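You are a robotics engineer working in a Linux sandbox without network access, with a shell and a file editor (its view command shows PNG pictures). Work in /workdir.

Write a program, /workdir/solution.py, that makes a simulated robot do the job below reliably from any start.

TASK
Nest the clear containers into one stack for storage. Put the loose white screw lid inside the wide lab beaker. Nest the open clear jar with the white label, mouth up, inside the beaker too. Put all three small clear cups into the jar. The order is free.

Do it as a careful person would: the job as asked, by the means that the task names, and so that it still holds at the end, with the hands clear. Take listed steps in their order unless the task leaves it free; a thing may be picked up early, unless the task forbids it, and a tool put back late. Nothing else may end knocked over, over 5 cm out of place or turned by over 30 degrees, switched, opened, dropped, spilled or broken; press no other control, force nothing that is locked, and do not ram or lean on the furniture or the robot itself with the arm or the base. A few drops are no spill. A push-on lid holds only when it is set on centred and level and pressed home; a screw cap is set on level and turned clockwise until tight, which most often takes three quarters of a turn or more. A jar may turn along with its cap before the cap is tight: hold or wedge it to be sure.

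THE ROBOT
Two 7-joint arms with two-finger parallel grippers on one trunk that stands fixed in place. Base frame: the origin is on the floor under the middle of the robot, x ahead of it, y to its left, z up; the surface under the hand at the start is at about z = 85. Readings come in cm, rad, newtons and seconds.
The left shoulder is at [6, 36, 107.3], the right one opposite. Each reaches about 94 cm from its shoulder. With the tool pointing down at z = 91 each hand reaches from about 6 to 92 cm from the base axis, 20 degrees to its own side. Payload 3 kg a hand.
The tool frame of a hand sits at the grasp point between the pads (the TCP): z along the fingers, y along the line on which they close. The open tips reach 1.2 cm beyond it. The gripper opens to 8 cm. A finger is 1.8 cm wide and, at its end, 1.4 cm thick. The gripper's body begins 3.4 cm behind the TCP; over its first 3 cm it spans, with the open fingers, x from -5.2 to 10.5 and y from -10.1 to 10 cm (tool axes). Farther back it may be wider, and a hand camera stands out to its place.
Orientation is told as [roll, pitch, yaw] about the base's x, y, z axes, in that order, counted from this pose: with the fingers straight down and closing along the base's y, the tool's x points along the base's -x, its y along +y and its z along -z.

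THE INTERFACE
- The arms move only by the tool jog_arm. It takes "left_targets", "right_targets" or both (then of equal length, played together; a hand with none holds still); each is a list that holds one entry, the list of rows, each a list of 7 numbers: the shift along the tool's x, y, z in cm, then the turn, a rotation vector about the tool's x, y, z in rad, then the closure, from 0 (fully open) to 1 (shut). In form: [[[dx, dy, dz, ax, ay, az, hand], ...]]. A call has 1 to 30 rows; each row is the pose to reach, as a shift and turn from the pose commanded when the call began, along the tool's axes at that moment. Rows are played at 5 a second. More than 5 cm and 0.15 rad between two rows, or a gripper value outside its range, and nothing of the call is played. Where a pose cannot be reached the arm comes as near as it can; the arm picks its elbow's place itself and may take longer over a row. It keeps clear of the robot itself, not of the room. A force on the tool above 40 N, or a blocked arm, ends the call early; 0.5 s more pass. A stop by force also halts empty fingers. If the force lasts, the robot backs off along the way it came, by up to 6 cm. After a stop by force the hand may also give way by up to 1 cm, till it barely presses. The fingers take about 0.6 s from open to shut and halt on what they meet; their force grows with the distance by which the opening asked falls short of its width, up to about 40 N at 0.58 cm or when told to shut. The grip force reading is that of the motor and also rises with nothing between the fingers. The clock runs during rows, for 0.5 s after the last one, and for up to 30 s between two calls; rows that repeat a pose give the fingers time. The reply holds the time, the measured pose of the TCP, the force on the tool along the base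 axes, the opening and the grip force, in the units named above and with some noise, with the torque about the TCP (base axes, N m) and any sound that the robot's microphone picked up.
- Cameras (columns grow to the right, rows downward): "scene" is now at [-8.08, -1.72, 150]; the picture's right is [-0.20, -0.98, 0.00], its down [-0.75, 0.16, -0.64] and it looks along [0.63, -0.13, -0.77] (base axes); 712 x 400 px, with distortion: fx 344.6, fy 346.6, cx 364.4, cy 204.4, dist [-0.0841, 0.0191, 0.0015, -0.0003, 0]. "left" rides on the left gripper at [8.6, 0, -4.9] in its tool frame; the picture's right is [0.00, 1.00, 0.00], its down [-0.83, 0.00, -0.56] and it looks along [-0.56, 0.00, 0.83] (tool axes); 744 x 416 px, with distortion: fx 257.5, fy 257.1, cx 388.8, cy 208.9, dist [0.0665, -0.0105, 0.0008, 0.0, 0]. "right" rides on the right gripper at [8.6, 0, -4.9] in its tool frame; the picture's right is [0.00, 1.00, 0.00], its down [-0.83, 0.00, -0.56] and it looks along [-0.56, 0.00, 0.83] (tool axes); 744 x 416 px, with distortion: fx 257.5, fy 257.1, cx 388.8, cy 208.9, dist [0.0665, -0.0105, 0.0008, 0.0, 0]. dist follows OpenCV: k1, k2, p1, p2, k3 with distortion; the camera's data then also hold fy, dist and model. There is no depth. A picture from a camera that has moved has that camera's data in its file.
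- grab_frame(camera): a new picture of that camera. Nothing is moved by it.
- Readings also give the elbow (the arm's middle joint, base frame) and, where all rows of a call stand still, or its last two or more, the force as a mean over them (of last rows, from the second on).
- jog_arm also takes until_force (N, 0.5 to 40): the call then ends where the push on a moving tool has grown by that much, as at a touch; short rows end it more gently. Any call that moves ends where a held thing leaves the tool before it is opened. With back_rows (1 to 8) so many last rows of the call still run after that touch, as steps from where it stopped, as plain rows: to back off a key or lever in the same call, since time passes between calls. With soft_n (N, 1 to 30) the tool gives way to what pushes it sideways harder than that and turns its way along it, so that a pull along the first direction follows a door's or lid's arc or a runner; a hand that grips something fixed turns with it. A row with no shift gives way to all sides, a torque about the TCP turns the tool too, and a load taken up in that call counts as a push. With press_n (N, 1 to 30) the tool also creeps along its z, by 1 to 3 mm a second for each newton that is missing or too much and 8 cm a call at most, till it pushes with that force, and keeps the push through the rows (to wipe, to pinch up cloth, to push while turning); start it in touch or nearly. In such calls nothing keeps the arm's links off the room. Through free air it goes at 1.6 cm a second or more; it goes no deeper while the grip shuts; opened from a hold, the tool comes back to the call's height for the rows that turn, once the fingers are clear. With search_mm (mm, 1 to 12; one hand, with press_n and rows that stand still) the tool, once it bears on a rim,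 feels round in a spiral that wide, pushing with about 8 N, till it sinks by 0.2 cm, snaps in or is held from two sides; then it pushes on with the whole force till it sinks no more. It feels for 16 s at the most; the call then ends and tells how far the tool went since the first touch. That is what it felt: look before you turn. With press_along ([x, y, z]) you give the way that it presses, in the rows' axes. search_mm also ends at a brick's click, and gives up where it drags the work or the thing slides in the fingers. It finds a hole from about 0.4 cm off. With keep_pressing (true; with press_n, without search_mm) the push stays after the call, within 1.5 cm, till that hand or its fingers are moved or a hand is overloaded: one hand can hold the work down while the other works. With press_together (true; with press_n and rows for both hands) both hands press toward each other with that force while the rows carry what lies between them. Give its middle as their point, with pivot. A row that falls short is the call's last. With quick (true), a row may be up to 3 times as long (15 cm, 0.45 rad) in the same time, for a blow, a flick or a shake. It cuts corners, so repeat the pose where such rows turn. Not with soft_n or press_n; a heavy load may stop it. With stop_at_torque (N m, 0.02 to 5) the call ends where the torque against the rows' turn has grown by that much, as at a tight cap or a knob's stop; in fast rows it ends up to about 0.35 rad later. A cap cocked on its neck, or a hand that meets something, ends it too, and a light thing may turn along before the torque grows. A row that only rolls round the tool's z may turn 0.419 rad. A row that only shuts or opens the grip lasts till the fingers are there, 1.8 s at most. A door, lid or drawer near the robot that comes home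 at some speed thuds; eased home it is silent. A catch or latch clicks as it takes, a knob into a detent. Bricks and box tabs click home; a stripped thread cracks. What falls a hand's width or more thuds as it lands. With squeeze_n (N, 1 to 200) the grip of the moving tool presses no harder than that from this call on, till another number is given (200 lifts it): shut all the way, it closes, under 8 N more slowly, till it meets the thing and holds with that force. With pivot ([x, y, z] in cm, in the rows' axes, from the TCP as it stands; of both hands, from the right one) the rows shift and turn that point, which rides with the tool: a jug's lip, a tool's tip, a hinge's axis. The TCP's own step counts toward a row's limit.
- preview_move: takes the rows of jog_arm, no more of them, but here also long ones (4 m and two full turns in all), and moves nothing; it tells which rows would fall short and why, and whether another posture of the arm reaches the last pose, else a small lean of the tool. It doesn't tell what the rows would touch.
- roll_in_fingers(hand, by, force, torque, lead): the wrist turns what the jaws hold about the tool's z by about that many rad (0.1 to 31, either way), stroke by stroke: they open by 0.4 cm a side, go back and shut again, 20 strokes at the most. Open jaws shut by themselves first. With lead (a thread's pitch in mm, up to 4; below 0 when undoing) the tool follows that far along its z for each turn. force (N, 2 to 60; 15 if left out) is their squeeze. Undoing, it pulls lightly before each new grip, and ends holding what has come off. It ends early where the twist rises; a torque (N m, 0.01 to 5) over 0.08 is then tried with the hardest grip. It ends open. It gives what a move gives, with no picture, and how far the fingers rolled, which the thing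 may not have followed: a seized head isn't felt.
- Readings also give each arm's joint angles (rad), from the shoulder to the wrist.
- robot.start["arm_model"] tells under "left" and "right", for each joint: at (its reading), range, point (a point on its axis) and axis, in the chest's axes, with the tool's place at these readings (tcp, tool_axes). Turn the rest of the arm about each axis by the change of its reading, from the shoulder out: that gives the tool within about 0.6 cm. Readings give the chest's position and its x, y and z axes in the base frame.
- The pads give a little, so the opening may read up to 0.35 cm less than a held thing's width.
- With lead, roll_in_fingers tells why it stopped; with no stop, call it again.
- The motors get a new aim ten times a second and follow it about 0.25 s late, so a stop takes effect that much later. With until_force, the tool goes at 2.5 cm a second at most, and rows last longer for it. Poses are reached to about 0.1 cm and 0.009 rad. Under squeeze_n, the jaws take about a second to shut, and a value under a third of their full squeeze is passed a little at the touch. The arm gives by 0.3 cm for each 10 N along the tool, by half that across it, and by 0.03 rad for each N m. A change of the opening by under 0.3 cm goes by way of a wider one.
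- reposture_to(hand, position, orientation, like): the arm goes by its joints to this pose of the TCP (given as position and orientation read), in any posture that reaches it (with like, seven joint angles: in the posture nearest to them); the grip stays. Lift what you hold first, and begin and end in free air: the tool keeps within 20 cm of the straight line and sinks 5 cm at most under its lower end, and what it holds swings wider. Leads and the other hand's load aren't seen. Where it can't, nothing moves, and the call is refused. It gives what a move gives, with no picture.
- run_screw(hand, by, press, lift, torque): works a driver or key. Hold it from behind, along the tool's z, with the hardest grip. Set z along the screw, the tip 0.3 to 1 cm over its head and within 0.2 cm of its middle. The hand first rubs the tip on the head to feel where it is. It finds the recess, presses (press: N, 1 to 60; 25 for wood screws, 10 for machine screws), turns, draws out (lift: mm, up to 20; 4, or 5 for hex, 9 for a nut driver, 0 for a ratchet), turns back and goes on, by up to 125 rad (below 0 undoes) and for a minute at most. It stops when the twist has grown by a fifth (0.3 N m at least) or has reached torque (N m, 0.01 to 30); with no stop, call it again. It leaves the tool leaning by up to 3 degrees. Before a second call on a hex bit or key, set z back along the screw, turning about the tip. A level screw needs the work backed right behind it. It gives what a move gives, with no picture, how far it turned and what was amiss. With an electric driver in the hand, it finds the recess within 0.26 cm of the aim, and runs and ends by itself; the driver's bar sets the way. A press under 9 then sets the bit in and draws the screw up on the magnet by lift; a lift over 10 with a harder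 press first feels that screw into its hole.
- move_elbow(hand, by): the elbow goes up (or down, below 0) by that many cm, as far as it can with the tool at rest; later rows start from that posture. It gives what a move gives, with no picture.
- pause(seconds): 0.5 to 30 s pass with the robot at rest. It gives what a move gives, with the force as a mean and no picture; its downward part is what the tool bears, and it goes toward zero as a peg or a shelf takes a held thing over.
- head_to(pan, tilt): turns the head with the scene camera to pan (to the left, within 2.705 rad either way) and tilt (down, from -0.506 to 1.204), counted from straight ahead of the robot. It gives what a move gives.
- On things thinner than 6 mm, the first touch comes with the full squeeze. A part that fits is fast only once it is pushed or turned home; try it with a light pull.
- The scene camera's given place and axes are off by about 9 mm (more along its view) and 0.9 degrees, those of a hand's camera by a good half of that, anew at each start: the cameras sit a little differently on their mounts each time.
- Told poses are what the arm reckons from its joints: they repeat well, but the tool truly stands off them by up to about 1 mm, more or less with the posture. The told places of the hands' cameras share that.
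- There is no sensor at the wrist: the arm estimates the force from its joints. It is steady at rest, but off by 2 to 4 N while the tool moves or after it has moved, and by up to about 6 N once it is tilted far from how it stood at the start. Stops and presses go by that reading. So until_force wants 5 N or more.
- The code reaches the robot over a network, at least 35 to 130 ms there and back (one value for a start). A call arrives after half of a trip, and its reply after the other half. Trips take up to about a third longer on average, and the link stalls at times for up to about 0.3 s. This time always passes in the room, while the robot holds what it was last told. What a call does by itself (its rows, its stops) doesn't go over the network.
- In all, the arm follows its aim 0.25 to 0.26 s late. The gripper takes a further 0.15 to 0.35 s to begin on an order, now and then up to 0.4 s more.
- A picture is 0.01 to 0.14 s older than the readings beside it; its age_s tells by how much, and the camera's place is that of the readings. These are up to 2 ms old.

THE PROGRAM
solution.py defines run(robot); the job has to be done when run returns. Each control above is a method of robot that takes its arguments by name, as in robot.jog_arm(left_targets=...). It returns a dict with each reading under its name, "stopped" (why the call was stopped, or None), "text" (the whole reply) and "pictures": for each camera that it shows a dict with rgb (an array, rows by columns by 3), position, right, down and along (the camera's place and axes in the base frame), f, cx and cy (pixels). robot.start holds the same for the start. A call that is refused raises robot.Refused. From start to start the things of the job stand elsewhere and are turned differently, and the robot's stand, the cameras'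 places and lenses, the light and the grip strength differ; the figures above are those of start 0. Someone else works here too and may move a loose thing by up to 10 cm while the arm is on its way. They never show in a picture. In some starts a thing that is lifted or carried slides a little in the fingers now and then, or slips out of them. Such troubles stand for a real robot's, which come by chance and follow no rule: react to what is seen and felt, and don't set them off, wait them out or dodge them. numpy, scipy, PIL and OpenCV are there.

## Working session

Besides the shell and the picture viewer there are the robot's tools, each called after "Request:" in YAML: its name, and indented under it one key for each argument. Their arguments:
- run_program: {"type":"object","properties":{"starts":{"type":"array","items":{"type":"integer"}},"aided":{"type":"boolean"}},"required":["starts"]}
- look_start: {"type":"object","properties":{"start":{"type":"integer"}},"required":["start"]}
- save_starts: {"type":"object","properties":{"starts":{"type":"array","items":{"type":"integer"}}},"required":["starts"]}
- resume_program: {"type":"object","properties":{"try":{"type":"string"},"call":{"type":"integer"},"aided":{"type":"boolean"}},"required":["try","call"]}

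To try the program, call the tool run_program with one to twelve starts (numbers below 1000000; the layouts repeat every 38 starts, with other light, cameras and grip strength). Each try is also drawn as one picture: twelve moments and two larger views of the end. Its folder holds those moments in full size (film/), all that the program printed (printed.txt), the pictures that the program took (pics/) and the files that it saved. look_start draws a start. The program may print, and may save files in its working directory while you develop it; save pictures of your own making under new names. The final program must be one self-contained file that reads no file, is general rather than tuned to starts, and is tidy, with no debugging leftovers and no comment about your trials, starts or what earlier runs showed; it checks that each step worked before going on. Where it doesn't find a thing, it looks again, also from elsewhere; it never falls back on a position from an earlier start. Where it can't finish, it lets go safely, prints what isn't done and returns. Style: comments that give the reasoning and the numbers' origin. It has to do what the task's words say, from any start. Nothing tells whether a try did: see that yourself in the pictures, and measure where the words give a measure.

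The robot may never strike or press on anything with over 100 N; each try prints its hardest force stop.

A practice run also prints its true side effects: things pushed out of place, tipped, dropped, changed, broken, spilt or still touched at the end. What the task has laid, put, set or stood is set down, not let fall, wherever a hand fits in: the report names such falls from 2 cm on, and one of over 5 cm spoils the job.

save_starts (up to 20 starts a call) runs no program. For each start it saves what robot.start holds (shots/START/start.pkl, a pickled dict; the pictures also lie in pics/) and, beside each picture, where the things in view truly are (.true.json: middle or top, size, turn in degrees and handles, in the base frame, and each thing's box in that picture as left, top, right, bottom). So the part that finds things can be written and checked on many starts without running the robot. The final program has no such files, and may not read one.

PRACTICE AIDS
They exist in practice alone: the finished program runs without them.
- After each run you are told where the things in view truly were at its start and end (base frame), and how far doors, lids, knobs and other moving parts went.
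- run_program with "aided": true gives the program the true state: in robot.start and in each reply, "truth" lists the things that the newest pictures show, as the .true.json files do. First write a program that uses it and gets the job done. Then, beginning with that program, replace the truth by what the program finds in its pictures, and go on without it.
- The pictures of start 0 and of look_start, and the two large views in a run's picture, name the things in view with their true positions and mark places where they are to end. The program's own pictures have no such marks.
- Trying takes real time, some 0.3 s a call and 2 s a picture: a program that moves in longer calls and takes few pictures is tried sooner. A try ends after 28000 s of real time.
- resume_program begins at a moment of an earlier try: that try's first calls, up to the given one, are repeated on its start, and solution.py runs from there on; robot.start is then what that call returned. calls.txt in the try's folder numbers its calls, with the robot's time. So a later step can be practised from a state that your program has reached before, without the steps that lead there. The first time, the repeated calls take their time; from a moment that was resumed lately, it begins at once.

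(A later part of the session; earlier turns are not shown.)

Request:
run_program:
  starts: [0,2,3,5,9,10,12,17,24,27]
  aided: true

```text
start 0: the program ran to its end; ended at 412 s after 216 calls; force stops 0; side effects: none; picture: runs/078_start0/film.png
truly, at the start (base frame, cm): lid middle [66.0, -8.0, 85.7], turned -90.0 degrees; lab beaker middle [64.4, 3.3, 89.7], turned 13.0 degrees; nozzle tip jar middle [63.0, 15.6, 89.4], turned -175.0 degrees; purge cup middle [70.9, 13.1, 87.0], turned -77.0 degrees; purge cup middle [72.5, -24.1, 87.0], turned 103.0 degrees; purge cup middle [72.9, -13.2, 87.0], turned 37.0 degrees; lid middle [91.0, -12.0, 97.3], turned -90.0 degrees; sponge middle [81.0, -26.0, 86.6]; nozzle tip middle [79.0, 23.0, 86.5], turned -90.0 degrees; nozzle tip middle [79.0, 19.5, 86.5], turned -90.0 degrees; lab balance tare button middle [89.4, 26.0, 91.1], slid to -0.0 (shut 0.0, open 0.2); alcohol bottle middle [91.0, -12.0, 91.4], turned -90.0 degrees; pre-inked stamp middle [79.5, 47.0, 88.7], turned -85.0 degrees; nozzle tip middle [79.0, 16.0, 86.5], turned -90.0 degrees; lot card middle [72.0, 50.0, 85.0], turned -86.0 degrees; nozzle tip middle [79.0, 12.5, 86.5], turned -90.0 degrees
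truly, at the end (base frame, cm): lid middle [66.0, -8.0, 85.7], turned -90.0 degrees; lab beaker middle [64.4, 3.3, 89.7], turned 13.0 degrees; nozzle tip jar middle [63.0, 15.6, 89.4], turned -175.0 degrees; purge cup middle [70.9, 13.1, 87.0], turned -77.0 degrees; purge cup middle [67.4, -30.6, 87.0], turned -139.0 degrees; purge cup middle [72.9, -13.2, 87.0], turned 37.0 degrees; lid middle [91.0, -12.0, 97.3], turned -90.0 degrees; sponge middle [81.0, -26.0, 86.6]; alcohol bottle middle [91.0, -12.0, 91.4], turned -90.0 degrees; nozzle tip middle [79.0, 12.5, 86.5], turned -90.0 degrees
truly, parts that move: lab balance tare button slides from 0 (shut) to 2 (open) mm: -0 at the start, -0 to -0 on the way, -0 at the end; degreaser spray bottle trigger turns from 0 (shut) to 20 (open) degrees: -0 at the start, -0 to -0 on the way, -0 at the end; white print button slides from 0 (shut) to 4 (open) mm: -0 at the start, -0 to -0 on the way, -0 at the end; lab balance side door slides from 0 (shut) to 108 (open) mm: 0 at the start, 0 to 0 on the way, 0 at the end; printer power switch turns from 0 (shut) to 90 (open) degrees: 90 at the start, 90 to 90 on the way, 90 at the end
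stock l(66,-8)e-3+1+5s78 b(65,3)e+16+9+5s67 j(63,16)e-3-0+0s73 c(73,-13)e-3-1+0s84 c(73,-24)e+1-4+0s83 c(71,13)e-3+3+0s75
 103 cup r t42 ; EXP 5 120 [ 72.4 -26.   86.7]
 pushed [2.9 0.  0. ]
 insp(75,-26)s83 c(73,-26)e-4+0+2 s88 az0.1 h115 T83
 draw True [ 68.2 -24.9  86.7]
 insp(68,-25)s88 c(69,-25)e-11-1+2 s89 az0.1 h120 T83
 201 cup r t-60 ; END [([71.0, 13.0, 87.0], 0), ([67.0, -31.0, 87.0], 0), ([73.0, -13.0, 87.0], 0)]
CUT stood
mem 296

start 2: the program ran to its end; ended at 296 s after 156 calls; force stops 0; side effects: none; picture: runs/078_start2/film.png
truly, at the start (base frame, cm): lid middle [61.0, -8.0, 85.7], turned -90.0 degrees; lab beaker middle [62.7, 3.9, 89.7], turned 111.0 degrees; nozzle tip jar middle [66.7, 14.3, 89.4], turned 166.0 degrees; purge cup middle [73.6, 0.9, 87.0], turned 21.0 degrees; purge cup middle [66.3, -22.5, 87.0], turned -150.0 degrees; purge cup middle [60.9, -38.8, 87.0], turned 138.0 degrees; nozzle tip middle [74.0, 19.5, 86.5], turned -90.0 degrees; nozzle tip middle [74.0, 23.0, 86.5], turned -90.0 degrees; nozzle tip middle [74.0, 16.0, 86.5], turned -90.0 degrees; nozzle tip middle [74.0, 12.5, 86.5], turned -90.0 degrees; lab balance tare button middle [84.4, 26.0, 91.1], slid to -0.0 (shut 0.0, open 0.2); lab balance side door middle [96.3, 21.8, 104.2], slid to 0.0 (shut 0.0, open 10.8)
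truly, at the end (base frame, cm): lid middle [61.0, -8.0, 85.7], turned -90.0 degrees; lab beaker middle [62.7, 3.9, 89.7], turned 111.0 degrees; nozzle tip jar middle [66.7, 14.3, 89.4], turned 166.0 degrees; purge cup middle [73.6, 0.9, 87.0], turned 21.0 degrees; purge cup middle [66.3, -22.5, 87.0], turned -150.0 degrees; purge cup middle [60.9, -38.8, 87.0], turned 138.0 degrees; lid middle [86.0, -12.0, 97.3], turned -90.0 degrees; alcohol bottle middle [86.0, -12.0, 91.4], turned -90.0 degrees; sponge middle [76.0, -26.0, 86.6]; nozzle tip middle [74.0, 12.5, 86.5], turned -90.0 degrees; nozzle tip middle [74.0, 16.0, 86.5], turned -90.0 degrees; lot card middle [67.0, 50.0, 85.0], turned -86.0 degrees; white print button middle [94.0, 3.5, 96.6], slid to -0.0 (shut 0.0, open 0.4); degreaser spray bottle trigger middle [93.0, -34.9, 103.0], turned to -0.0 degrees (shut 0.0, open 20.0); pre-inked stamp middle [74.5, 47.0, 88.7], turned -85.0 degrees
truly, parts that move: lab balance tare button slides from 0 (shut) to 2 (open) mm: -0 at the start, -0 to -0 on the way, -0 at the end; lab balance side door slides from 0 (shut) to 108 (open) mm: 0 at the start, 0 to 0 on the way, 0 at the end; white print button slides from 0 (shut) to 4 (open) mm: -0 at the start, -0 to -0 on the way, -0 at the end; printer power switch turns from 0 (shut) to 90 (open) degrees: 90 at the start, 90 to 90 on the way, 90 at the end; degreaser spray bottle trigger turns from 0 (shut) to 20 (open) degrees: -0 at the start, -0 to -0 on the way, -0 at the end
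stock l(61,-8)e-6+9+5s77 b(63,4)e-11+26+5s67 j(67,14)e-6+8+0s73 c(66,-22)e-1+3+0s86 c(74,1)e+2+8+0s82 c(61,-39)e-3-7+0s51
Looking again: the right hand stopped: out of reach
stock l(61,-8)e-6+9+5s78 b(63,4)e-11+24+5s68 j(67,14)e-6+6+0s72 c(66,-22)e-1+1+0s86 c(74,1)e+7+6+0s77 c(61,-39)e-6-1+0s52
 resumed
 END [([74.0, 1.0, 87.0], 0), ([66.0, -22.0, 87.0], 0), ([61.0, -39.0, 87.0], 0)]
CUT stood
mem 282

start 3: the program ran to its end; ended at 209 s after 107 calls; force stops 0; side effects: none; picture: runs/078_start3/film.png
truly, at the start (base frame, cm): lid middle [66.0, -8.0, 85.7], turned -90.0 degrees; lab beaker middle [65.8, 23.5, 89.7], turned -18.0 degrees; nozzle tip jar middle [66.5, 12.2, 89.4], turned -53.0 degrees; purge cup middle [74.3, -8.3, 87.0], turned -45.0 degrees; purge cup middle [77.2, 5.4, 87.0], turned 15.0 degrees; purge cup middle [70.5, -22.0, 87.0], turned -170.0 degrees; nozzle tip middle [79.0, 23.0, 86.5], turned -90.0 degrees; nozzle tip middle [79.0, 19.5, 86.5], turned -90.0 degrees; nozzle tip middle [79.0, 16.0, 86.5], turned -90.0 degrees; nozzle tip middle [79.0, 12.5, 86.5], turned -90.0 degrees; sponge middle [81.0, -26.0, 86.6]; lab balance tare button middle [89.4, 26.0, 91.1], slid to -0.0 (shut 0.0, open 0.2)
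truly, at the end (base frame, cm): lid middle [66.0, -8.0, 85.7], turned -90.0 degrees; lab beaker middle [65.8, 23.5, 89.7], turned -18.0 degrees; nozzle tip jar middle [66.5, 12.2, 89.4], turned -53.0 degrees; purge cup middle [74.3, -8.3, 87.0], turned -45.0 degrees; purge cup middle [77.2, 5.4, 87.0], turned 15.0 degrees; purge cup middle [70.5, -22.0, 87.0], turned -170.0 degrees; lid middle [91.0, -12.0, 97.3], turned -90.0 degrees; sponge middle [81.0, -26.0, 86.6]; alcohol bottle middle [91.0, -12.0, 91.4], turned -90.0 degrees; nozzle tip middle [79.0, 12.5, 86.5], turned -90.0 degrees; nozzle tip middle [79.0, 16.0, 86.5], turned -90.0 degrees
truly, parts that move: lab balance tare button slides from 0 (shut) to 2 (open) mm: -0 at the start, -0 to -0 on the way, -0 at the end; white print button slides from 0 (shut) to 4 (open) mm: -0 at the start, -0 to -0 on the way, -0 at the end; lab balance side door slides from 0 (shut) to 108 (open) mm: 0 at the start, 0 to 0 on the way, 0 at the end; printer power switch turns from 0 (shut) to 90 (open) degrees: 90 at the start, 90 to 90 on the way, 90 at the end; degreaser spray bottle trigger turns from 0 (shut) to 20 (open) degrees: -0 at the start, -0 to -0 on the way, -0 at the end
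stock l(66,-8)e-3-4+5s78 b(66,23)e+21-6+5s68 j(66,12)e-3-5+0s65 c(71,-22)e+1-13+0s86 c(74,-8)e+4-11+0s84 c(77,5)e+2-8+0s77
 EXP 1 None [ 70.5 -22.1  87. ]
 insp(71,-22)s86 c(71,-22)e+4-0+0 s88 az1.0 h0 T0
 END [([74.0, -8.0, 87.0], 0), ([77.0, 5.0, 87.0], 0), ([70.0, -22.0, 87.0], 0)]
CUT stood
mem 295

start 5: the program ran to its end; ended at 330 s after 195 calls; force stops 0; side effects: none; picture: runs/078_start5/film.png
truly, at the start (base frame, cm): lid middle [66.0, -3.0, 85.7], turned -90.0 degrees; lab beaker middle [71.6, 22.4, 89.7], turned -6.0 degrees; nozzle tip jar middle [81.7, 7.3, 89.4], turned 96.0 degrees; purge cup middle [73.8, -2.3, 87.0], turned 108.0 degrees; purge cup middle [72.8, -23.4, 87.0], turned 165.0 degrees; purge cup middle [62.2, 5.0, 87.0], turned 149.0 degrees; nozzle tip middle [79.0, 24.5, 86.5], turned -90.0 degrees; nozzle tip middle [79.0, 28.0, 86.5], turned -90.0 degrees; nozzle tip middle [79.0, 21.0, 86.5], turned -90.0 degrees; nozzle tip middle [79.0, 17.5, 86.5], turned -90.0 degrees; sponge middle [81.0, -21.0, 86.6]
truly, at the end (base frame, cm): lid middle [66.0, -3.0, 85.7], turned -90.0 degrees; lab beaker middle [66.6, 29.1, 89.7], turned -8.0 degrees; nozzle tip jar middle [67.3, -14.0, 89.4], turned 96.0 degrees; purge cup middle [66.3, -30.8, 87.0], turned -137.0 degrees; purge cup middle [72.8, -23.4, 87.0], turned 165.0 degrees; purge cup middle [62.2, 5.0, 87.0], turned 149.0 degrees; lid middle [91.0, -7.0, 97.3], turned -90.0 degrees; sponge middle [81.0, -21.0, 86.6]; alcohol bottle middle [91.0, -7.0, 91.4], turned -90.0 degrees
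truly, parts that move: lab balance tare button slides from 0 (shut) to 2 (open) mm: -0 at the start, -0 to -0 on the way, -0 at the end; lab balance side door slides from 0 (shut) to 108 (open) mm: 0 at the start, 0 to 0 on the way, 0 at the end; white print button slides from 0 (shut) to 4 (open) mm: -0 at the start, -0 to -0 on the way, -0 at the end; printer power switch turns from 0 (shut) to 90 (open) degrees: 90 at the start, 90 to 90 on the way, 90 at the end; degreaser spray bottle trigger turns from 0 (shut) to 20 (open) degrees: -0 at the start, -0 to -0 on the way, -0 at the end
stock l(66,-3)e+1-0+5s78 b(72,22)e+14-3+5s67 j(82,7)e-6-3+0s75 c(73,-24)e+7-11+0s85 c(74,-2)e+5-5+0s82 c(62,5)e+1-2+0s53
 105 cup r t36 ; EXP 8 300 [75.4  2.2 86.7]
 insp(75,2)s82 c(75,2)e-1-5+2 s89 az0.1 h-60 T84
 draw False [75.   1.8 86.7]
 153 jar l t10 ; 181 cup r t-60 ; END [([66.0, -31.0, 87.0], 0), ([73.0, -23.0, 87.0], 0), ([62.0, 5.0, 87.0], 0)]
CUT stood
mem 296

start 9: the program ran to its end; ended at 464 s after 291 calls; force stops 0; side effects: none; picture: runs/078_start9/film.png
truly, at the start (base frame, cm): lid middle [66.0, 2.0, 85.7], turned -90.0 degrees; lab beaker middle [75.3, 13.7, 89.7], turned -9.0 degrees; nozzle tip jar middle [77.2, 1.7, 89.4], turned 69.0 degrees; purge cup middle [67.7, 22.4, 87.0], turned -119.0 degrees; purge cup middle [84.9, -29.2, 87.0], turned 141.0 degrees; purge cup middle [73.3, -20.4, 87.0], turned -92.0 degrees; sponge middle [81.0, -16.0, 86.6]; nozzle tip middle [79.0, 22.5, 86.5], turned -90.0 degrees; degreaser spray bottle trigger middle [98.0, -24.9, 103.0], turned to -0.0 degrees (shut 0.0, open 20.0); nozzle tip middle [79.0, 26.0, 86.5], turned -90.0 degrees; nozzle tip middle [79.0, 29.5, 86.5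], turned -90.0 degrees; nozzle tip middle [79.0, 33.0, 86.5], turned -90.0 degrees; lid middle [91.0, -2.0, 97.3], turned -90.0 degrees
truly, at the end (base frame, cm): lid middle [66.0, 2.0, 85.7], turned -90.0 degrees; lab beaker middle [75.3, 13.7, 89.7], turned -9.0 degrees; nozzle tip jar middle [77.2, 1.7, 89.4], turned 69.0 degrees; purge cup middle [67.7, 22.4, 87.0], turned -119.0 degrees; purge cup middle [76.5, -27.3, 87.0], turned 138.0 degrees; purge cup middle [41.9, 12.2, 1.7], turned -64.0 degrees; sponge middle [81.0, -16.0, 86.6]; lid middle [91.0, -2.0, 97.3], turned -90.0 degrees; alcohol bottle middle [91.0, -2.0, 91.4], turned -90.0 degrees; degreaser spray bottle trigger middle [98.0, -24.9, 103.0], turned to -0.0 degrees (shut 0.0, open 20.0)
truly, parts that move: degreaser spray bottle trigger turns from 0 (shut) to 20 (open) degrees: -0 at the start, -0 to -0 on the way, -0 at the end; lab balance tare button slides from 0 (shut) to 2 (open) mm: -0 at the start, -0 to -0 on the way, -0 at the end; lab balance side door slides from 0 (shut) to 108 (open) mm: 0 at the start, 0 to 0 on the way, 0 at the end; white print button slides from 0 (shut) to 4 (open) mm: -0 at the start, -0 to -0 on the way, -0 at the end; printer power switch turns from 0 (shut) to 90 (open) degrees: 90 at the start, 90 to 90 on the way, 90 at the end
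 insp(85,-29)s50
 insp(83,-19)s36
 insp(82,-14)s33
stock l(66,2)e-5+6+5s79 b(75,14)e+14+6+5s60 j(77,2)e-8+8+0s74 c(73,-20)e+5+1+0s85 c(68,23)e-4+11+0s76
 187 cup r t0 ;Looking again: EXP drop
 insp(83,-19)s38
 insp(82,-14)s32
stock l(66,2)e-5+6+5s77 b(75,14)e+14+4+5s58 j(77,2)e-8+8+0s70 c(68,23)e-3+12+0s77 c(77,-27)e+15-4+0s60
 resumed
 END [([68.0, 22.0, 87.0], 0), ([76.0, -27.0, 87.0], 0), ([42.0, 12.0, 2.0], 84)]
CUT stood
mem 328

start 10: the program ran to its end; ended at 416 s after 219 calls; force stops 0; side effects: none; picture: runs/078_start10/film.png
truly, at the start (base frame, cm): lid middle [61.0, 2.0, 85.7], turned -90.0 degrees; lab beaker middle [67.6, 31.6, 89.7], turned 1.0 degrees; nozzle tip jar middle [70.2, 12.1, 89.4], turned 141.0 degrees; purge cup middle [74.9, 3.8, 87.0], turned -130.0 degrees; purge cup middle [79.2, -25.3, 87.0], turned -128.0 degrees; purge cup middle [57.2, -17.7, 87.0], turned -165.0 degrees; nozzle tip middle [74.0, 26.0, 86.5], turned -90.0 degrees; nozzle tip middle [74.0, 22.5, 86.5], turned -90.0 degrees; nozzle tip middle [74.0, 29.5, 86.5], turned -90.0 degrees; nozzle tip middle [74.0, 33.0, 86.5], turned -90.0 degrees; sponge middle [76.0, -16.0, 86.6]; lab balance tare button middle [84.5, 36.0, 91.1], slid to -0.0 (shut 0.0, open 0.2)
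truly, at the end (base frame, cm): lid middle [61.0, 2.0, 85.7], turned -90.0 degrees; lab beaker middle [67.6, 31.6, 89.7], turned 1.0 degrees; nozzle tip jar middle [70.2, 12.1, 89.4], turned 141.0 degrees; purge cup middle [74.9, 3.8, 87.0], turned -130.0 degrees; purge cup middle [79.2, -25.3, 87.0], turned -128.0 degrees; purge cup middle [63.2, -18.8, 87.0], turned 140.0 degrees; lid middle [86.0, -2.0, 97.3], turned -90.0 degrees; sponge middle [76.0, -16.0, 86.6]; alcohol bottle middle [86.0, -2.0, 91.4], turned -90.0 degrees; degreaser spray bottle trigger middle [93.0, -24.9, 103.0], turned to -0.0 degrees (shut 0.0, open 20.0); degreaser spray bottle middle [92.0, -22.0, 96.2], turned 110.0 degrees; nozzle tip middle [74.0, 33.0, 86.5], turned -90.0 degrees
truly, parts that move: lab balance tare button slides from 0 (shut) to 2 (open) mm: -0 at the start, -0 to -0 on the way, -0 at the end; lab balance side door slides from 0 (shut) to 108 (open) mm: 0 at the start, 0 to 0 on the way, 0 at the end; white print button slides from 0 (shut) to 4 (open) mm: -0 at the start, -0 to -0 on the way, -0 at the end; printer power switch turns from 0 (shut) to 90 (open) degrees: 90 at the start, 90 to 90 on the way, 90 at the end; degreaser spray bottle trigger turns from 0 (shut) to 20 (open) degrees: -0 at the start, -0 to -0 on the way, -0 at the end
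stock l(61,2)e-4-9+5s79 b(68,31)e+15-14+5s72 j(70,12)e-5-12+0s73 c(75,4)e-1-11+0s79 c(79,-26)e+2-23+0s64 c(57,-18)e-9-16+0s55
 104 cup r t45 ; EXP 7 270 [ 66.5 -18.1  86.7]
 pushed [4.4 0.  0. ]
 insp(71,-18)s55 c(69,-18)e+1-4+2 s88 az0.1 h-85 T83
 draw True [ 63.9 -17.5  86.7]
 insp(64,-17)s88 c(66,-18)e+5-4+2 s89 az0.1 h-95 T84
 202 cup r t-60 ; END [([75.0, 4.0, 87.0], 0), ([79.0, -25.0, 87.0], 0), ([63.0, -19.0, 87.0], 0)]
CUT stood
mem 295

start 12: the program ran to its end; ended at 1209 s after 747 calls; force stops 0; side effects: none; picture: runs/078_start12/film.png
truly, at the start (base frame, cm): lid middle [71.0, -3.0, 85.7], turned -90.0 degrees; lab beaker middle [75.5, 9.5, 89.7], turned -25.0 degrees; nozzle tip jar middle [68.5, 21.5, 89.4], turned 159.0 degrees; purge cup middle [77.7, -0.9, 87.0], turned 16.0 degrees; purge cup middle [77.2, -18.8, 87.0], turned 141.0 degrees; purge cup middle [69.6, -14.7, 87.0], turned 99.0 degrees; sponge middle [86.0, -21.0, 86.6]; lid middle [96.0, -7.0, 97.3], turned -90.0 degrees
truly, at the end (base frame, cm): lid middle [71.0, -3.0, 85.7], turned -90.0 degrees; lab beaker middle [75.5, 9.5, 89.7], turned -25.0 degrees; nozzle tip jar middle [68.5, 21.5, 89.4], turned 159.0 degrees; purge cup middle [77.7, -0.9, 87.0], turned 16.0 degrees; purge cup middle [74.3, -25.8, 86.7], turned -180.0 degrees; purge cup middle [69.6, -14.7, 87.0], turned 99.0 degrees
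truly, parts that move: degreaser spray bottle trigger turns from 0 (shut) to 20 (open) degrees: -0 at the start, -0 to -0 on the way, -0 at the end; lab balance tare button slides from 0 (shut) to 2 (open) mm: -0 at the start, -0 to -0 on the way, -0 at the end; lab balance side door slides from 0 (shut) to 108 (open) mm: 0 at the start, 0 to 0 on the way, 0 at the end; white print button slides from 0 (shut) to 4 (open) mm: -0 at the start, -0 to -0 on the way, -0 at the end; printer power switch turns from 0 (shut) to 90 (open) degrees: 90 at the start, 90 to 90 on the way, 90 at the end
stock l(71,-3)e+7-0+5s72 b(76,9)e+26-11+5s65 j(69,21)e+4-1+0s61 c(70,-15)e+13-7+0s79 c(77,-19)e+17-9+0s77 c(78,-1)e+17-1+0s71
 100 cup r t33 ; EXP 6 170 [ 86.1 -11.6  86.7]
 pushed [ 0.  -2.7  0. ]
 insp(86,-14)s77 c(86,-13)e+13+1+2 s79 az0.1 h175 T84
 draw True [82.6 -9.  86.7]
 insp(83,-9)s79 c(82,-9)e+9-1+2 s88 az0.1 h170 T84
 207 cup r t-81 ; insp(75,-25)s88 c(74,-25)e+4+1+2 s89 az0.1 h90 T84
 257 cup r t-82 ; insp(75,-25)s89 c(75,-25)e+3-3+2 s89 az0.1 h90 T84
 310 cup r t-82 ; insp(75,-25)s89 c(74,-25)e+10+5+2 s89 az0.1 h90 T84
 359 cup r t-82 ; insp(74,-26)s89 c(74,-26)e+6-1+2 s89 az0.1 h90 T84
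Looking again: the fallen cup did not come to lie as it should
 insp(74,-26)s85 c(74,-26)e+6-1+2 s89 az0.1 h90 T84
stock l(71,-3)e+7-0+5s73 b(76,9)e+26-9+5s62 j(69,22)e+4+1+0s62 c(70,-15)e+9-7+0s79 c(78,-1)e+15+1+0s74 c(74,-26)e+6-1+2s89
 resumed
 477 cup r t-82 ; insp(74,-26)s89 c(73,-26)e+11-1+2 s89 az0.1 h90 T84
Looking again: the fallen cup did not come to lie as it should
 insp(73,-26)s85 c(73,-26)e+10+1+2 s89 az0.1 h90 T84
stock l(71,-3)e+9-2+5s76 b(76,9)e+27-11+5s64 j(69,21)e+6-1+0s59 c(70,-15)e+15-7+0s79 c(78,-1)e+17-3+0s72 c(73,-26)e+10+1+2s89
 resumed
 595 cup r t-82 ; insp(74,-26)s89 c(73,-26)e+6+3+2 s89 az0.1 h90 T84
Looking again: the fallen cup did not come to lie as it should
 insp(73,-26)s85 c(73,-26)e+8+5+2 s89 az0.1 h90 T84
stock l(71,-3)e+9-0+5s74 b(76,9)e+26-9+5s66 j(69,21)e+6-1+0s63 c(70,-15)e+11-7+0s80 c(78,-1)e+17-1+0s74 c(73,-26)e+8+5+2s89
 resumed
 714 cup r t-82 ; insp(74,-26)s89 c(74,-26)e+7+3+2 s89 az0.1 h90 T84
Looking again: the fallen cup did not come to lie as it should
CUT rounds
mem 330

start 17: the program ran to its end; ended at 590 s after 321 calls; force stops 0; side effects: none; picture: runs/078_start17/film.png
truly, at the start (base frame, cm): lid middle [71.0, -8.0, 85.7], turned -90.0 degrees; lab beaker middle [73.2, 8.9, 89.7], turned 103.0 degrees; nozzle tip jar middle [77.3, 17.8, 89.4], turned -173.0 degrees; purge cup middle [77.9, -6.6, 87.0], turned -137.0 degrees; purge cup middle [71.2, -36.2, 87.0], turned 31.0 degrees; purge cup middle [70.6, -22.3, 87.0], turned -41.0 degrees; nozzle tip middle [84.0, 23.0, 86.5], turned -90.0 degrees; nozzle tip middle [84.0, 19.5, 86.5], turned -90.0 degrees; nozzle tip middle [84.0, 16.0, 86.5], turned -90.0 degrees; nozzle tip middle [84.0, 12.5, 86.5], turned -90.0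 degrees
truly, at the end (base frame, cm): lid middle [71.0, -8.0, 85.7], turned -90.0 degrees; lab beaker middle [73.2, 8.9, 89.7], turned 103.0 degrees; nozzle tip jar middle [77.3, 17.8, 89.4], turned -173.0 degrees; purge cup middle [77.9, -6.6, 87.0], turned -137.0 degrees; purge cup middle [70.5, -33.4, 87.0], turned 177.0 degrees; purge cup middle [70.6, -22.3, 87.0], turned -41.0 degrees; lid middle [96.0, -12.0, 97.3], turned -90.0 degrees; sponge middle [86.0, -26.0, 86.6]
truly, parts that move: lab balance tare button slides from 0 (shut) to 2 (open) mm: -0 at the start, -0 to -0 on the way, -0 at the end; lab balance side door slides from 0 (shut) to 108 (open) mm: 0 at the start, 0 to 0 on the way, 0 at the end; white print button slides from 0 (shut) to 4 (open) mm: -0 at the start, -0 to -0 on the way, -0 at the end; printer power switch turns from 0 (shut) to 90 (open) degrees: 90 at the start, 90 to 90 on the way, 90 at the end; degreaser spray bottle trigger turns from 0 (shut) to 20 (open) degrees: -0 at the start, -0 to -0 on the way, -0 at the end
stock l(71,-8)e-1+3+5s78 b(73,9)e-1+19+5s68 j(77,18)e-6+3+0s66 c(71,-22)e+7+1+0s87 c(78,-7)e+6+4+0s84 c(71,-36)e+4-6+0s68
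 104 cup r t33 ; EXP 4 190 [ 85.  -36.3  86.7]
 pushed [0.  2.3 0. ]
 insp(85,-34)s68 c(85,-35)e-3+4+2 s81 az0.1 h-175 T83
 draw True [ 79.7 -36.3  86.7]
 insp(80,-36)s81
Looking again: the fallen cup did not come to lie as it should
 insp(84,-35)s76 c(84,-35)e+6+6+2 s85 az0.1 h-170 T83
stock l(71,-8)e-1+5+5s79 b(73,9)e-1+21+5s70 j(77,18)e-6+3+0s67 c(71,-22)e+7-1+0s87 c(78,-7)e+6+6+0s84 c(84,-35)e+6+6+2s85
 resumed
 draw True [ 79.1 -34.4  86.7]
 insp(79,-34)s85 c(80,-34)e-1+6+2 s86 az0.1 h-170 T83
 308 cup r t-60 ; END [([78.0, -7.0, 87.0], 0), ([70.0, -33.0, 87.0], 0), ([71.0, -22.0, 87.0], 0)]
CUT stood
mem 330

start 24: the program ran to its end; ended at 220 s after 106 calls; force stops 0; side effects: none; picture: runs/078_start24/film.png
truly, at the start (base frame, cm): lid middle [66.0, -3.0, 85.7], turned -90.0 degrees; lab beaker middle [67.9, 22.7, 89.7], turned -24.0 degrees; nozzle tip jar middle [80.8, 7.6, 89.4], turned -15.0 degrees; purge cup middle [77.5, -5.4, 87.0], turned -155.0 degrees; purge cup middle [70.1, -22.9, 87.0], turned 51.0 degrees; purge cup middle [75.6, -30.3, 87.0], turned -21.0 degrees; nozzle tip middle [79.0, 28.0, 86.5], turned -90.0 degrees; nozzle tip middle [79.0, 24.5, 86.5], turned -90.0 degrees; nozzle tip middle [79.0, 21.0, 86.5], turned -90.0 degrees; nozzle tip middle [79.0, 17.5, 86.5], turned -90.0 degrees; lab balance tare button middle [89.4, 31.0, 91.1], slid to -0.0 (shut 0.0, open 0.2); lab balance side door middle [101.3, 26.8, 104.2], slid to 0.0 (shut 0.0, open 10.8); pre-inked stamp middle [79.5, 52.0, 88.7], turned -85.0 degrees; lot card middle [72.0, 55.0, 85.0], turned -86.0 degrees; balance pan middle [101.5, 37.0, 94.3], turned -90.0 degrees; white print button middle [99.0, 8.5, 96.6], slid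 to -0.0 (shut 0.0, open 0.4)
truly, at the end (base frame, cm): lid middle [66.0, -3.0, 85.7], turned -90.0 degrees; lab beaker middle [67.9, 22.7, 89.7], turned -24.0 degrees; nozzle tip jar middle [80.8, 7.6, 89.4], turned -15.0 degrees; purge cup middle [77.5, -5.4, 87.0], turned -155.0 degrees; purge cup middle [70.1, -22.9, 87.0], turned 51.0 degrees; purge cup middle [75.6, -30.3, 87.0], turned -21.0 degrees; lid middle [91.0, -7.0, 97.3], turned -90.0 degrees; sponge middle [81.0, -21.0, 86.6]; alcohol bottle middle [91.0, -7.0, 91.4], turned -90.0 degrees
truly, parts that move: lab balance tare button slides from 0 (shut) to 2 (open) mm: -0 at the start, -0 to -0 on the way, -0 at the end; lab balance side door slides from 0 (shut) to 108 (open) mm: 0 at the start, 0 to 0 on the way, 0 at the end; white print button slides from 0 (shut) to 4 (open) mm: -0 at the start, -0 to -0 on the way, -0 at the end; printer power switch turns from 0 (shut) to 90 (open) degrees: 90 at the start, 90 to 90 on the way, 90 at the end; degreaser spray bottle trigger turns from 0 (shut) to 20 (open) degrees: -0 at the start, -0 to -0 on the way, -0 at the end
stock l(66,-3)e-5-6+5s79 b(68,23)e+13-14+5s74 j(81,8)e-11-8+0s77 c(70,-23)e-3-14+0s83 c(78,-6)e+1-11+0s83 c(76,-30)e-2-15+0s66
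 EXP 2 None [77.5 -5.5 87. ]
 insp(78,-6)s83 c(77,-5)e-1-3+0 s85 az1.0 h0 T0
 END [([78.0, -5.0, 87.0], 0), ([70.0, -23.0, 87.0], 0), ([76.0, -30.0, 87.0], 0)]
CUT stood
mem 295

start 27: the program ran to its end; ended at 287 s after 168 calls; force stops 0; side effects: none; picture: runs/078_start27/film.png
truly, at the start (base frame, cm): lid middle [66.0, -3.0, 85.7], turned -90.0 degrees; lab beaker middle [64.2, 28.4, 89.7], turned 176.0 degrees; nozzle tip jar middle [75.5, 8.3, 89.4], turned -47.0 degrees; purge cup middle [63.3, 7.0, 87.0], turned -117.0 degrees; purge cup middle [82.9, -4.2, 87.0], turned -64.0 degrees; purge cup middle [75.2, -11.8, 87.0], turned -83.0 degrees
truly, at the end (base frame, cm): lid middle [66.0, -3.0, 85.7], turned -90.0 degrees; lab beaker middle [64.2, 28.4, 89.7], turned 176.0 degrees; nozzle tip jar middle [75.5, 8.3, 89.4], turned -47.0 degrees; purge cup middle [63.3, 7.0, 87.0], turned -117.0 degrees; purge cup middle [82.9, -4.2, 87.0], turned -64.0 degrees; purge cup middle [67.3, -18.9, 87.0], turned 167.0 degrees; lid middle [91.0, -7.0, 97.3], turned -90.0 degrees; sponge middle [81.0, -21.0, 86.6]; alcohol bottle middle [91.0, -7.0, 91.4], turned -90.0 degrees
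truly, parts that move: lab balance tare button slides from 0 (shut) to 2 (open) mm: -0 at the start, -0 to -0 on the way, -0 at the end; lab balance side door slides from 0 (shut) to 108 (open) mm: 0 at the start, 0 to 0 on the way, 0 at the end; white print button slides from 0 (shut) to 4 (open) mm: -0 at the start, -0 to -0 on the way, -0 at the end; printer power switch turns from 0 (shut) to 90 (open) degrees: 90 at the start, 90 to 90 on the way, 90 at the end; degreaser spray bottle trigger turns from 0 (shut) to 20 (open) degrees: -0 at the start, -0 to -0 on the way, -0 at the end
stock l(66,-3)e-3+2+5s80 b(64,28)e-20-1+5s73 j(75,8)e-8+1+0s71 c(75,-12)e-2-2+0s82 c(83,-4)e-1-2+0s79 c(63,7)e-3+2+0s71
 105 cup r t-33 ; EXP 0 180 [ 68.4 -18.6  86.7]
 insp(68,-19)s82 c(68,-18)e-7+6+2 s88 az0.1 h180 T84
 153 cup r t-42 ; END [([63.0, 7.0, 87.0], 0), ([83.0, -4.0, 87.0], 0), ([67.0, -19.0, 87.0], 0)]
CUT stood
mem 295
```

```bash
cd /workdir && sed -n 1,380p src/g_job.py
```

```text
# ---------------------------------------------------------------- the job

SEARCHED = (52, 100), (-45, 42)  # the part of the bench that the hands can reach
# Places of the left TCP to look from (x, y, z, spin, lean toward x and y), mirrored for the right one.
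# They are 25 cm over the bench and short of its back half, where the tall things stand.
LOOKOUTS = [(58, 30, 115, -15, 0, 0), (57, -10, 115, -10, 0, -10), (60, 8, 112, 10, 5, 0), (72, 22, 116, -90, 15, 8),
            (76, 27, 114, -165, 30, 0), (74, 2, 114, -195, 30, -12), (60, 4, 116, -180, 30, 0)]

# A cup's rim is as wide over its corners (4.0) as the jar's neck inside (3.98), so a cup let go upright
# jams there. It slips through when the jar leans toward one of its flats, the cup leans half as far,
# and one of the cup's corners points down the slope.
JAR_LEAN, CUP_LEAN = deg(13), deg(6.7)
SIDE_GRIP = tool_axes(0, (deg(80), 0))  # the left hand holds the jar from the front, its camera below the edge
SIDE_GRIP_ENTRY = (47.0, 0.0, 110.0)    # where it turns that way, off the bench
OVER_THE_NECK = tool_axes(np.pi)        # the right hand there, with its camera away from the left hand
SIDE_GRIP_HEIGHT, WORK_DEPTH = 5.5, 4.3  # up the jar, and from the edge so that the camera's stalk clears it
SURE = 1.2                               # times the convincing score, and a cup needs no closer look
HINDERING = 14.0                         # the hand spans 10 cm to each side, and the beaker's radius is 3.6


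class Job:
    def __init__(self, robot):
        self.left, self.right = self.arms = Arm(robot, "left"), Arm(robot, "right")
        self.bench = self.beaker = self.jar = None
        self.lid = None         # while it is not in the beaker
        self.lid_is_in = False
        self.beaker_home = None  # the beaker as it stood, while it is set aside
        self.cups = []          # those that are not yet in the jar
        self.nested = 0         # how many have been let go in the jar
        self.seated = 0         # how many of those have been felt to sit right
        self.work_places = []   # where the jar could be held for the cups, the best first
        self.squared = None     # where the jar was stood with two flats facing left and right
        self.side_grip = None   # the left TCP's place while it holds the upright jar
        self.jar_lean = 0.0
        self.surveys = 0

    # ---- looking

    def things(self, *but):
        return [thing for thing in (self.lid, self.beaker, self.jar, *self.cups) if thing and thing not in but]

    def room(self, *but, jar_held_at=None):
        """All obstacles but the given things, with the left hand where it holds the jar or is going to."""
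        things, left_hand = self.things(*but), np.empty((0, 3))
        if self.side_grip is not None:
            left_hand = self.left.position + self.left.body() @ self.left.axes.T
        elif jar_held_at is not None:
            things, left_hand = things + [Thing(JAR, jar_held_at)], self.left_hand_at(jar_held_at)
        return Room(self.bench, things, left_hand)

    def room_round(self, thing):
        """The obstacles to taking a thing. The jar's neck stands clear of the beaker, if narrowly."""
        return self.room(thing, self.beaker) if thing is self.jar and self.jar_is_in else self.room(thing)

    def park(self, arm):
        """Up, and back to the arm's own side, off the bench."""
        if apart(arm.position, arm.home) > 1:
            if self.bench and arm.position[0] > self.bench.front - 10 and arm.position[2] < 110:
                self.travel(arm, arm.home - 8 * UP, DOWN)
            arm.go_home()

    def take_stock(self):
        """Look over the whole bench with both hands and work out how things stand."""
        nudge = np.append(2.5 * heading(2.4 * self.surveys), 0) * (self.surveys > 0)  # each time from elsewhere
        self.surveys += 1
        views = {arm: [] for arm in self.arms}
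        for arm in self.arms:
            self.park(arm)
        for arm in self.arms:
            arm.open(8.0)
            for x, y, z, spin, lean_x, lean_y in LOOKOUTS:
                axes = tool_axes(arm.sign * deg(spin), deg([lean_x, arm.sign * lean_y]))
                arm.move(nudge + [x, arm.sign * y, z], axes)
                views[arm].append(arm.look())
            self.park(arm)
            learn_mat(arm.camera, views[arm])
        every = views[self.left] + views[self.right]
        if self.bench is None:
            landmarks = [search_roughly(every, shape, *SEARCHED) for shape in (LID, BEAKER, JAR)]
            for arm in self.arms:
                calibrate(arm.camera, views[arm], landmarks)
            self.find_things(every)
            # From afar a shift of the camera looks much like a turn; close views tell them apart.
            for arm in self.arms:
                landmark = self.lid or self.jar
                calibrate(arm.camera, self.look_round(arm, landmark.top), [landmark])
                self.park(arm)
        for guess in self.find_things(every):
            if len(self.cups) + self.seated < 3 and self.stands_alone(guess):
                self.cups += self.inspect(guess)
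                self.bench = Bench(every, self.things())
        self.nested = min(self.nested, 3 - len(self.cups))
        self.seated = min(self.seated, self.nested)

    def find_things(self, views):
        """Note all that is plain to see, and return the guesses at cups that need a closer look."""
        self.lid = self.beaker = self.jar = None
        self.cups, self.lid_is_in = [], False
        self.beaker = self.convinced(search(views, BEAKER, *SEARCHED)[0])
        self.jar = self.convinced(*search(views, JAR, *SEARCHED),
                                  *search(views, JAR, *around(self.beaker.centre, 1), z=self.jar_in_beaker.centre[2]))
        # Under the jar the lid is hidden, but the jar was then found at the height that the lid gives it.
        lid = None if self.jar_is_in else self.convinced(*search(views, LID, *SEARCHED), self.lid_in_beaker(views))
        self.lid_is_in = lid is None or apart(lid.centre, self.beaker.centre) < 1.5
        self.lid = None if self.lid_is_in else lid
        guesses = self.guess_cups(views)
        self.cups = [cup for cup in guesses if cup.upright and cup.score > SURE * CUP.convincing][:3]
        self.bench = Bench(views, self.things())
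        # The foot of a bottle can pass for a cup, but it is tall. Near the edges no height can be told.
        return [cup for cup in guesses if cup not in self.cups and self.bench.inside(cup.centre) > 0
                and (self.bench.near_edge(cup.centre) or self.bench.height(cup.centre) < BENCH + 14)][:4]

    def guess_cups(self, views):
        """What looks most like a cup, standing or fallen; the best first."""
        spots = [spot for spot in search(views, CUP, *SEARCHED, most=9) if self.stands_alone(spot)]
        if sum(spot.score > SURE * CUP.convincing for spot in spots) + self.seated < 3:
            spots += [spot for angle in deg([0, 90, 180, 270])
                      for spot in search(views, CUP, *SEARCHED, most=4, axis=CUP.lying(angle))
                      if spot.score > CUP.convincing and self.stands_alone(spot)]
        return distinct(search_any_way_up(views, CUP, *around(spot.centre, 1.6)) for spot in distinct(spots))

    def inspect(self, guess):
        """How a cup lies or stands at about this place, from close by; as a list of one or none."""
        arm = self.left if guess.centre[1] > 0 else self.right
        views = self.look_round(arm, guess.centre + 2 * UP)
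        self.park(arm)
        if len(views) > 1:
            guess = search_any_way_up(views, CUP, *around(guess.centre, 3.0))
        elif not self.bench.near_edge(guess.centre):  # there a cup scores low because the floor is behind it
            return []
        return [guess] * bool(guess.score > (1.0 if guess.upright else SURE) * CUP.convincing)

    def look_round(self, arm, point, spins=(180, 90, 0, -90), nearest=5.0):
        """Views of a point from several sides, each from as close and as steeply as the hand can get."""
        room, views = self.room(), []
        arm.open(8.0)
        for spin in spins:
            for lean, distance in itertools.product(deg([0, 18, 32]), np.arange(nearest, 18, 1.5)):
                axes = tool_axes(deg(spin) * -arm.sign, lean * unit((point - arm.shoulder)[:2]))
                place = point - distance * axes[:, 2]
                if (arm.reaches(place, axes) and arm.clearance(room, place, axes, arm.body()) > 1.6
                        and (not lean or arm.could_move(place, axes))):
                    self.travel(arm, place, axes, room)
                    views.append(arm.look())
                    break
        return views

    @staticmethod
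    def convinced(*candidates):
        best = max(candidates, key=lambda thing: thing.score)
        if best.score < best.shape.convincing:
            raise Trouble(f"the {best.shape.name} is not to be seen")
        return best

    def stands_alone(self, thing, *but):
        return all(apart(thing.centre, other.centre) > other.shape.top_radius + 1 for other in self.things(*but))

    def find_again(self, arm, thing):
        """Bring a thing's place up to date from close by, and return by how far it was off.

        Someone may have moved it by 10 cm, so if it is not at its place, look wider from higher up.
        """
        for rise, reach, most in ((0, 1.5, 1), (8, 11.0, 4)):
            arm.shift(rise * UP)
            for seen in search([arm.look()], thing.shape, *around(thing.centre, reach), most,
                               thing.centre[2], thing.axis):
                if seen.score > thing.shape.convincing and self.stands_alone(seen, thing, self.lid):
                    off, thing.centre = apart(seen.centre, thing.centre), seen.centre
                    return off
        raise Trouble(f"the {thing.shape.name} is no longer where it was")

    @property
    def jar_in_beaker(self):
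        """The jar as it is to end: on the lid, which lies on the beaker's 0.4 cm floor."""
        return Thing(JAR, np.append(self.beaker.centre[:2], BENCH + 0.4 + LID.height + JAR.height / 2))

    @property
    def jar_is_in(self):
        return self.jar is not None and apart(self.jar.centre, self.beaker.centre) < 1.2

    def lid_in_beaker(self, views):
        """The best guess at the lid on the beaker's floor."""
        return search(views, LID, *around(self.beaker.centre, 1), z=BENCH + 0.4 + LID.height / 2)[0]

    # ---- moving things

    def travel(self, arm, position, axes, room=None):
        # No hand could get a cup out of the beaker again.
        pitfalls = [self.beaker.centre] if arm.grip and arm.grip.thing.shape is CUP else []
        route = plan_route(arm, (np.array(position, float), axes), room or self.room(), pitfalls)
        if route is None:
            raise Trouble(f"no clear way for the {arm.side} hand")
        for place, turned in route:
            if np.linalg.norm(place - arm.aim[0]) + np.abs(turned - arm.aim[1]).max() > 0.01:
                arm.raise_elbow()
                arm.move(place, turned, step=3.0 if arm.grip else 4.5)
                self.check_load(arm)

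    @staticmethod
    def check_load(arm):
        if arm.grip and abs(arm.width - arm.grip.hold.width) > 0.4:
            raise Trouble(f"the {arm.grip.thing.shape.name} slipped in the fingers")

    def take(self, thing, plan, on_flats=False):
        """Pick a thing up by the grip that plan() gives for where it then is. Returns the grip, or None."""
        for _ in range(4):
            grip = plan()
            if not grip:
                return None
            arm = grip.arm
            arm.open(8.0)
            self.travel(arm, grip.position + (grip.hold.bite + (4.0 if thing.upright else 6.0)) * UP, grip.axes)
            if self.find_again(arm, thing) < 0.6:
                break
            self.park(arm)
        else:
            raise Trouble(f"the {thing.shape.name} does not stay put")
        arm.open(grip.opening)
        above = grip.hold.bite + 0.7
        arm.move_exactly(grip.position + above * UP)
        if arm.feel(-above * UP, force=8.0, step=0.5):
            arm.shift(3 * UP)
            raise Trouble(f"the fingers met something on their way down to the {thing.shape.name}")
        if on_flats:
            self.turn_to_flats(grip)
        arm.move_exactly(grip.position, grip.axes)
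        if abs(arm.shut(grip.hold.squeeze) - grip.hold.width) > 0.35:
            arm.open(grip.opening)
            arm.shift(above * UP)
            raise Trouble(f"the fingers missed the {thing.shape.name}")
        arm.grip, grip.aside = grip, (grip.position - arm.position) @ arm.axes[:, 0]
        arm.shift(0.8 * UP, step=0.5)
        self.check_load(arm)
        return grip

    def turn_to_flats(self, grip):
        """Spin the hand till its pads face two flats. These don't show in pictures, but the width
        that a light grip reads is least there, and 4 % more over the corners."""
        arm, period = grip.arm, 2 * np.pi / grip.hold.flats
        spins, widths = np.array([-1, 0, 1]) * period / 3, []
        for spin in spins:
            arm.move(arm.aim[0], turn(spin * UP) @ grip.axes)
            widths.append(arm.shut(5.0))
            arm.open(grip.hold.width + 0.8)
        tries = np.linspace(-period / 2, period / 2, 73)
        expected = grip.hold.width * np.cos(period / 2 - np.abs(wrap(spins - tries[:, None], period)))
        grip.axes = turn(tries[np.var(expected - widths, axis=1).argmin()] * UP) @ grip.axes

    def set_down(self, put):
        """Lower what the hand holds till it stands, let go and draw back."""
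        arm, thing = put.arm, put.arm.grip.thing
        height = arm.position[2] - put.position[2]
        arm.move_exactly(put.position + height * UP)
        arm.feel(-(height + 0.3) * UP)
        if arm.position[2] - put.position[2] > 1.5:
            arm.shift(1.5 * UP)
            raise Trouble(f"the {thing.shape.name} met something before it stood")
        arm.shift(0.2 * UP)  # takes the push off, so that the fingers don't dip as they part
        arm.open(put.opening)
        thing.centre, thing.axis = put.thing.centre.copy(), put.thing.axis.copy()
        arm.shift((put.hold.bite + 3.0) * UP, step=2.0)

    def bring(self, grip, goal, every=1):
        """Carry what the hand holds to a free place on the bench."""
        room = self.room(grip.thing)
        put = replace(grip, thing=goal).best_spin(room, every=every)
        if not put:
            raise Trouble(f"no room to set the {goal.shape.name} down")
        self.travel(grip.arm, put.position + 1.6 * UP, put.axes, room)
        self.set_down(put)

    def holds(self, thing):
        """With the third cup in it or in the beaker, the jar can be held only by its neck."""
        return [JAR_NECK] if thing is self.jar and (self.nested == 3 or self.jar_is_in) else HOLDS[thing.shape]

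    def relocate(self, thing, goals):
        """Move a thing, with either hand, to one of some free places. False if no hand can."""
        self.clear_hands()
        chosen = []

        def plan():
            pick, goal = plan_carry(thing, goals(), self.arms, self.holds(thing),
                                    self.room_round(thing), self.room(thing))
            chosen.append(goal)
            return pick

        grip = self.take(thing, plan)
        if grip:
            self.bring(grip, chosen[-1])
            self.park(grip.arm)
        return grip is not None

    def open_places(self, thing, away_from=None):
        """Places, 5 cm apart, where the right hand can take a thing from straight above; the most open first."""
        room, radius = self.room(thing, jar_held_at=self.work_place), thing.shape.top_radius
        places = grid((self.bench.front + radius + 2, self.bench.front + 20), (self.bench.right + radius + 3, 16), 1.0,
                      BENCH + thing.shape.height / 2).reshape(-1, 3)
        places = places[room.distance(places) > radius + 2.5]
        if away_from:
            places = places[apart(places, away_from.centre) > HINDERING]
        space = np.minimum(room.distance(places), self.bench.inside(places) + 2)
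        rating = np.minimum(space, radius + 7) - 0.03 * apart(places, thing.centre)
        goals = []
        for place in places[np.argsort(-rating)]:
            goal = Thing(thing.shape, place)
            if len(goals) < 10 and all(apart(place, other.centre) > 5 for other in goals):
                if self.grip_from_above(goal, HOLDS[thing.shape][0], room).merit > 1.0:
                    goals.append(goal)
        return goals

    def grip_from_above(self, thing, hold, room):
        """The right hand straight down, with room to feel round for the flats."""
        swing = int(np.ceil(np.pi / hold.flats / SPIN_STEP - 0.01)) if hold.flats else 0
        return Grip(self.right, thing, hold, 0.0).best_spin(room, swing)

    def dig_out(self, thing):
        """Stand a thing that no hand can get at in an open place, by moving a neighbour out of the way."""
        def hinders_alone(other):
            room = self.room(thing, other)
            return any(Grip(arm, thing, self.holds(thing)[-1], tilt).best_spin(room)
                       for arm in self.arms for tilt in TILTS)

        neighbours = [other for other in self.things(thing) if apart(other.centre, thing.centre) < HINDERING]
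        neighbours.sort(key=lambda other: (not hinders_alone(other), apart(other.centre, thing.centre)))
        for other in neighbours:
            self.beaker_home = replace(other) if other is self.beaker else None
            if self.relocate(other, lambda: self.open_places(other, thing)):
                self.relocate(thing, lambda: self.open_places(thing, self.beaker_home))
                self.put_beaker_back()
                return
        self.beaker_home = None
        raise Trouble(f"no hand can get at the {thing.shape.name}")

    def put_beaker_back(self):
        if self.beaker_home and apart(self.beaker_home.centre, self.beaker.centre) > 2:
            if not self.relocate(self.beaker, lambda: [self.beaker_home]):
                raise Trouble("the beaker can't be put back")
        self.beaker_home = None

    def take_to_beaker(self, thing, hold, end_height):
        """Pick a thing up and hold it over the beaker. Returns the grip where it is to be let go."""
        def goal():
            return Thing(thing.shape, np.append(self.beaker.centre[:2], end_height))

        def rooms():
            return self.room(thing), self.room(thing, self.beaker)

        self.clear_hands()
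        for _ in range(3):
            grip = self.take(thing, lambda: plan_carry(thing, [goal()], self.arms, [hold], *rooms())[0])
            if grip:
                break
            if not self.relocate(thing, lambda: self.open_places(thing)):
                self.dig_out(thing)
        else:
            raise Trouble(f"no hand can bring the {thing.shape.name} to the beaker")
        for _ in range(3):
            room, room_at_goal = rooms()
            put = replace(grip, thing=goal()).best_spin(room_at_goal)
            if not put:
                break
            rise = BENCH + BEAKER.height + 2.0 + thing.shape.height / 2 - end_height
            self.travel(grip.arm, put.position + rise * UP, put.axes, room)
            if self.find_again(grip.arm, self.beaker) < 0.6:
                return replace(put, thing=goal())
        raise Trouble(f"the {thing.shape.name} can't be brought over the beaker")

    # ---- the three parts of the job

    def lid_into_beaker(self):
        # Lid and fingers together are 8 cm wide and the beaker is 6.7 inside, so the lid goes only as deep
        # as the finger tips allow, 0.25 cm short of the rim, and sinks the rest flat like a piston.
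        put = self.take_to_beaker(self.lid, LID_HOLD, BENCH + BEAKER.height + 0.25 + LID_HOLD.bite - LID.height / 2)
        arm = put.arm
        arm.move_exactly(put.position + 1.5 * UP)
        arm.feel(-1.5 * UP)
        arm.open(8.0)
        arm.shift(5 * UP)
        views = [arm.look()]
        dimly = 0.7 * LID.convincing  # from so close, the beaker's rim and wall hide part of its edge
```

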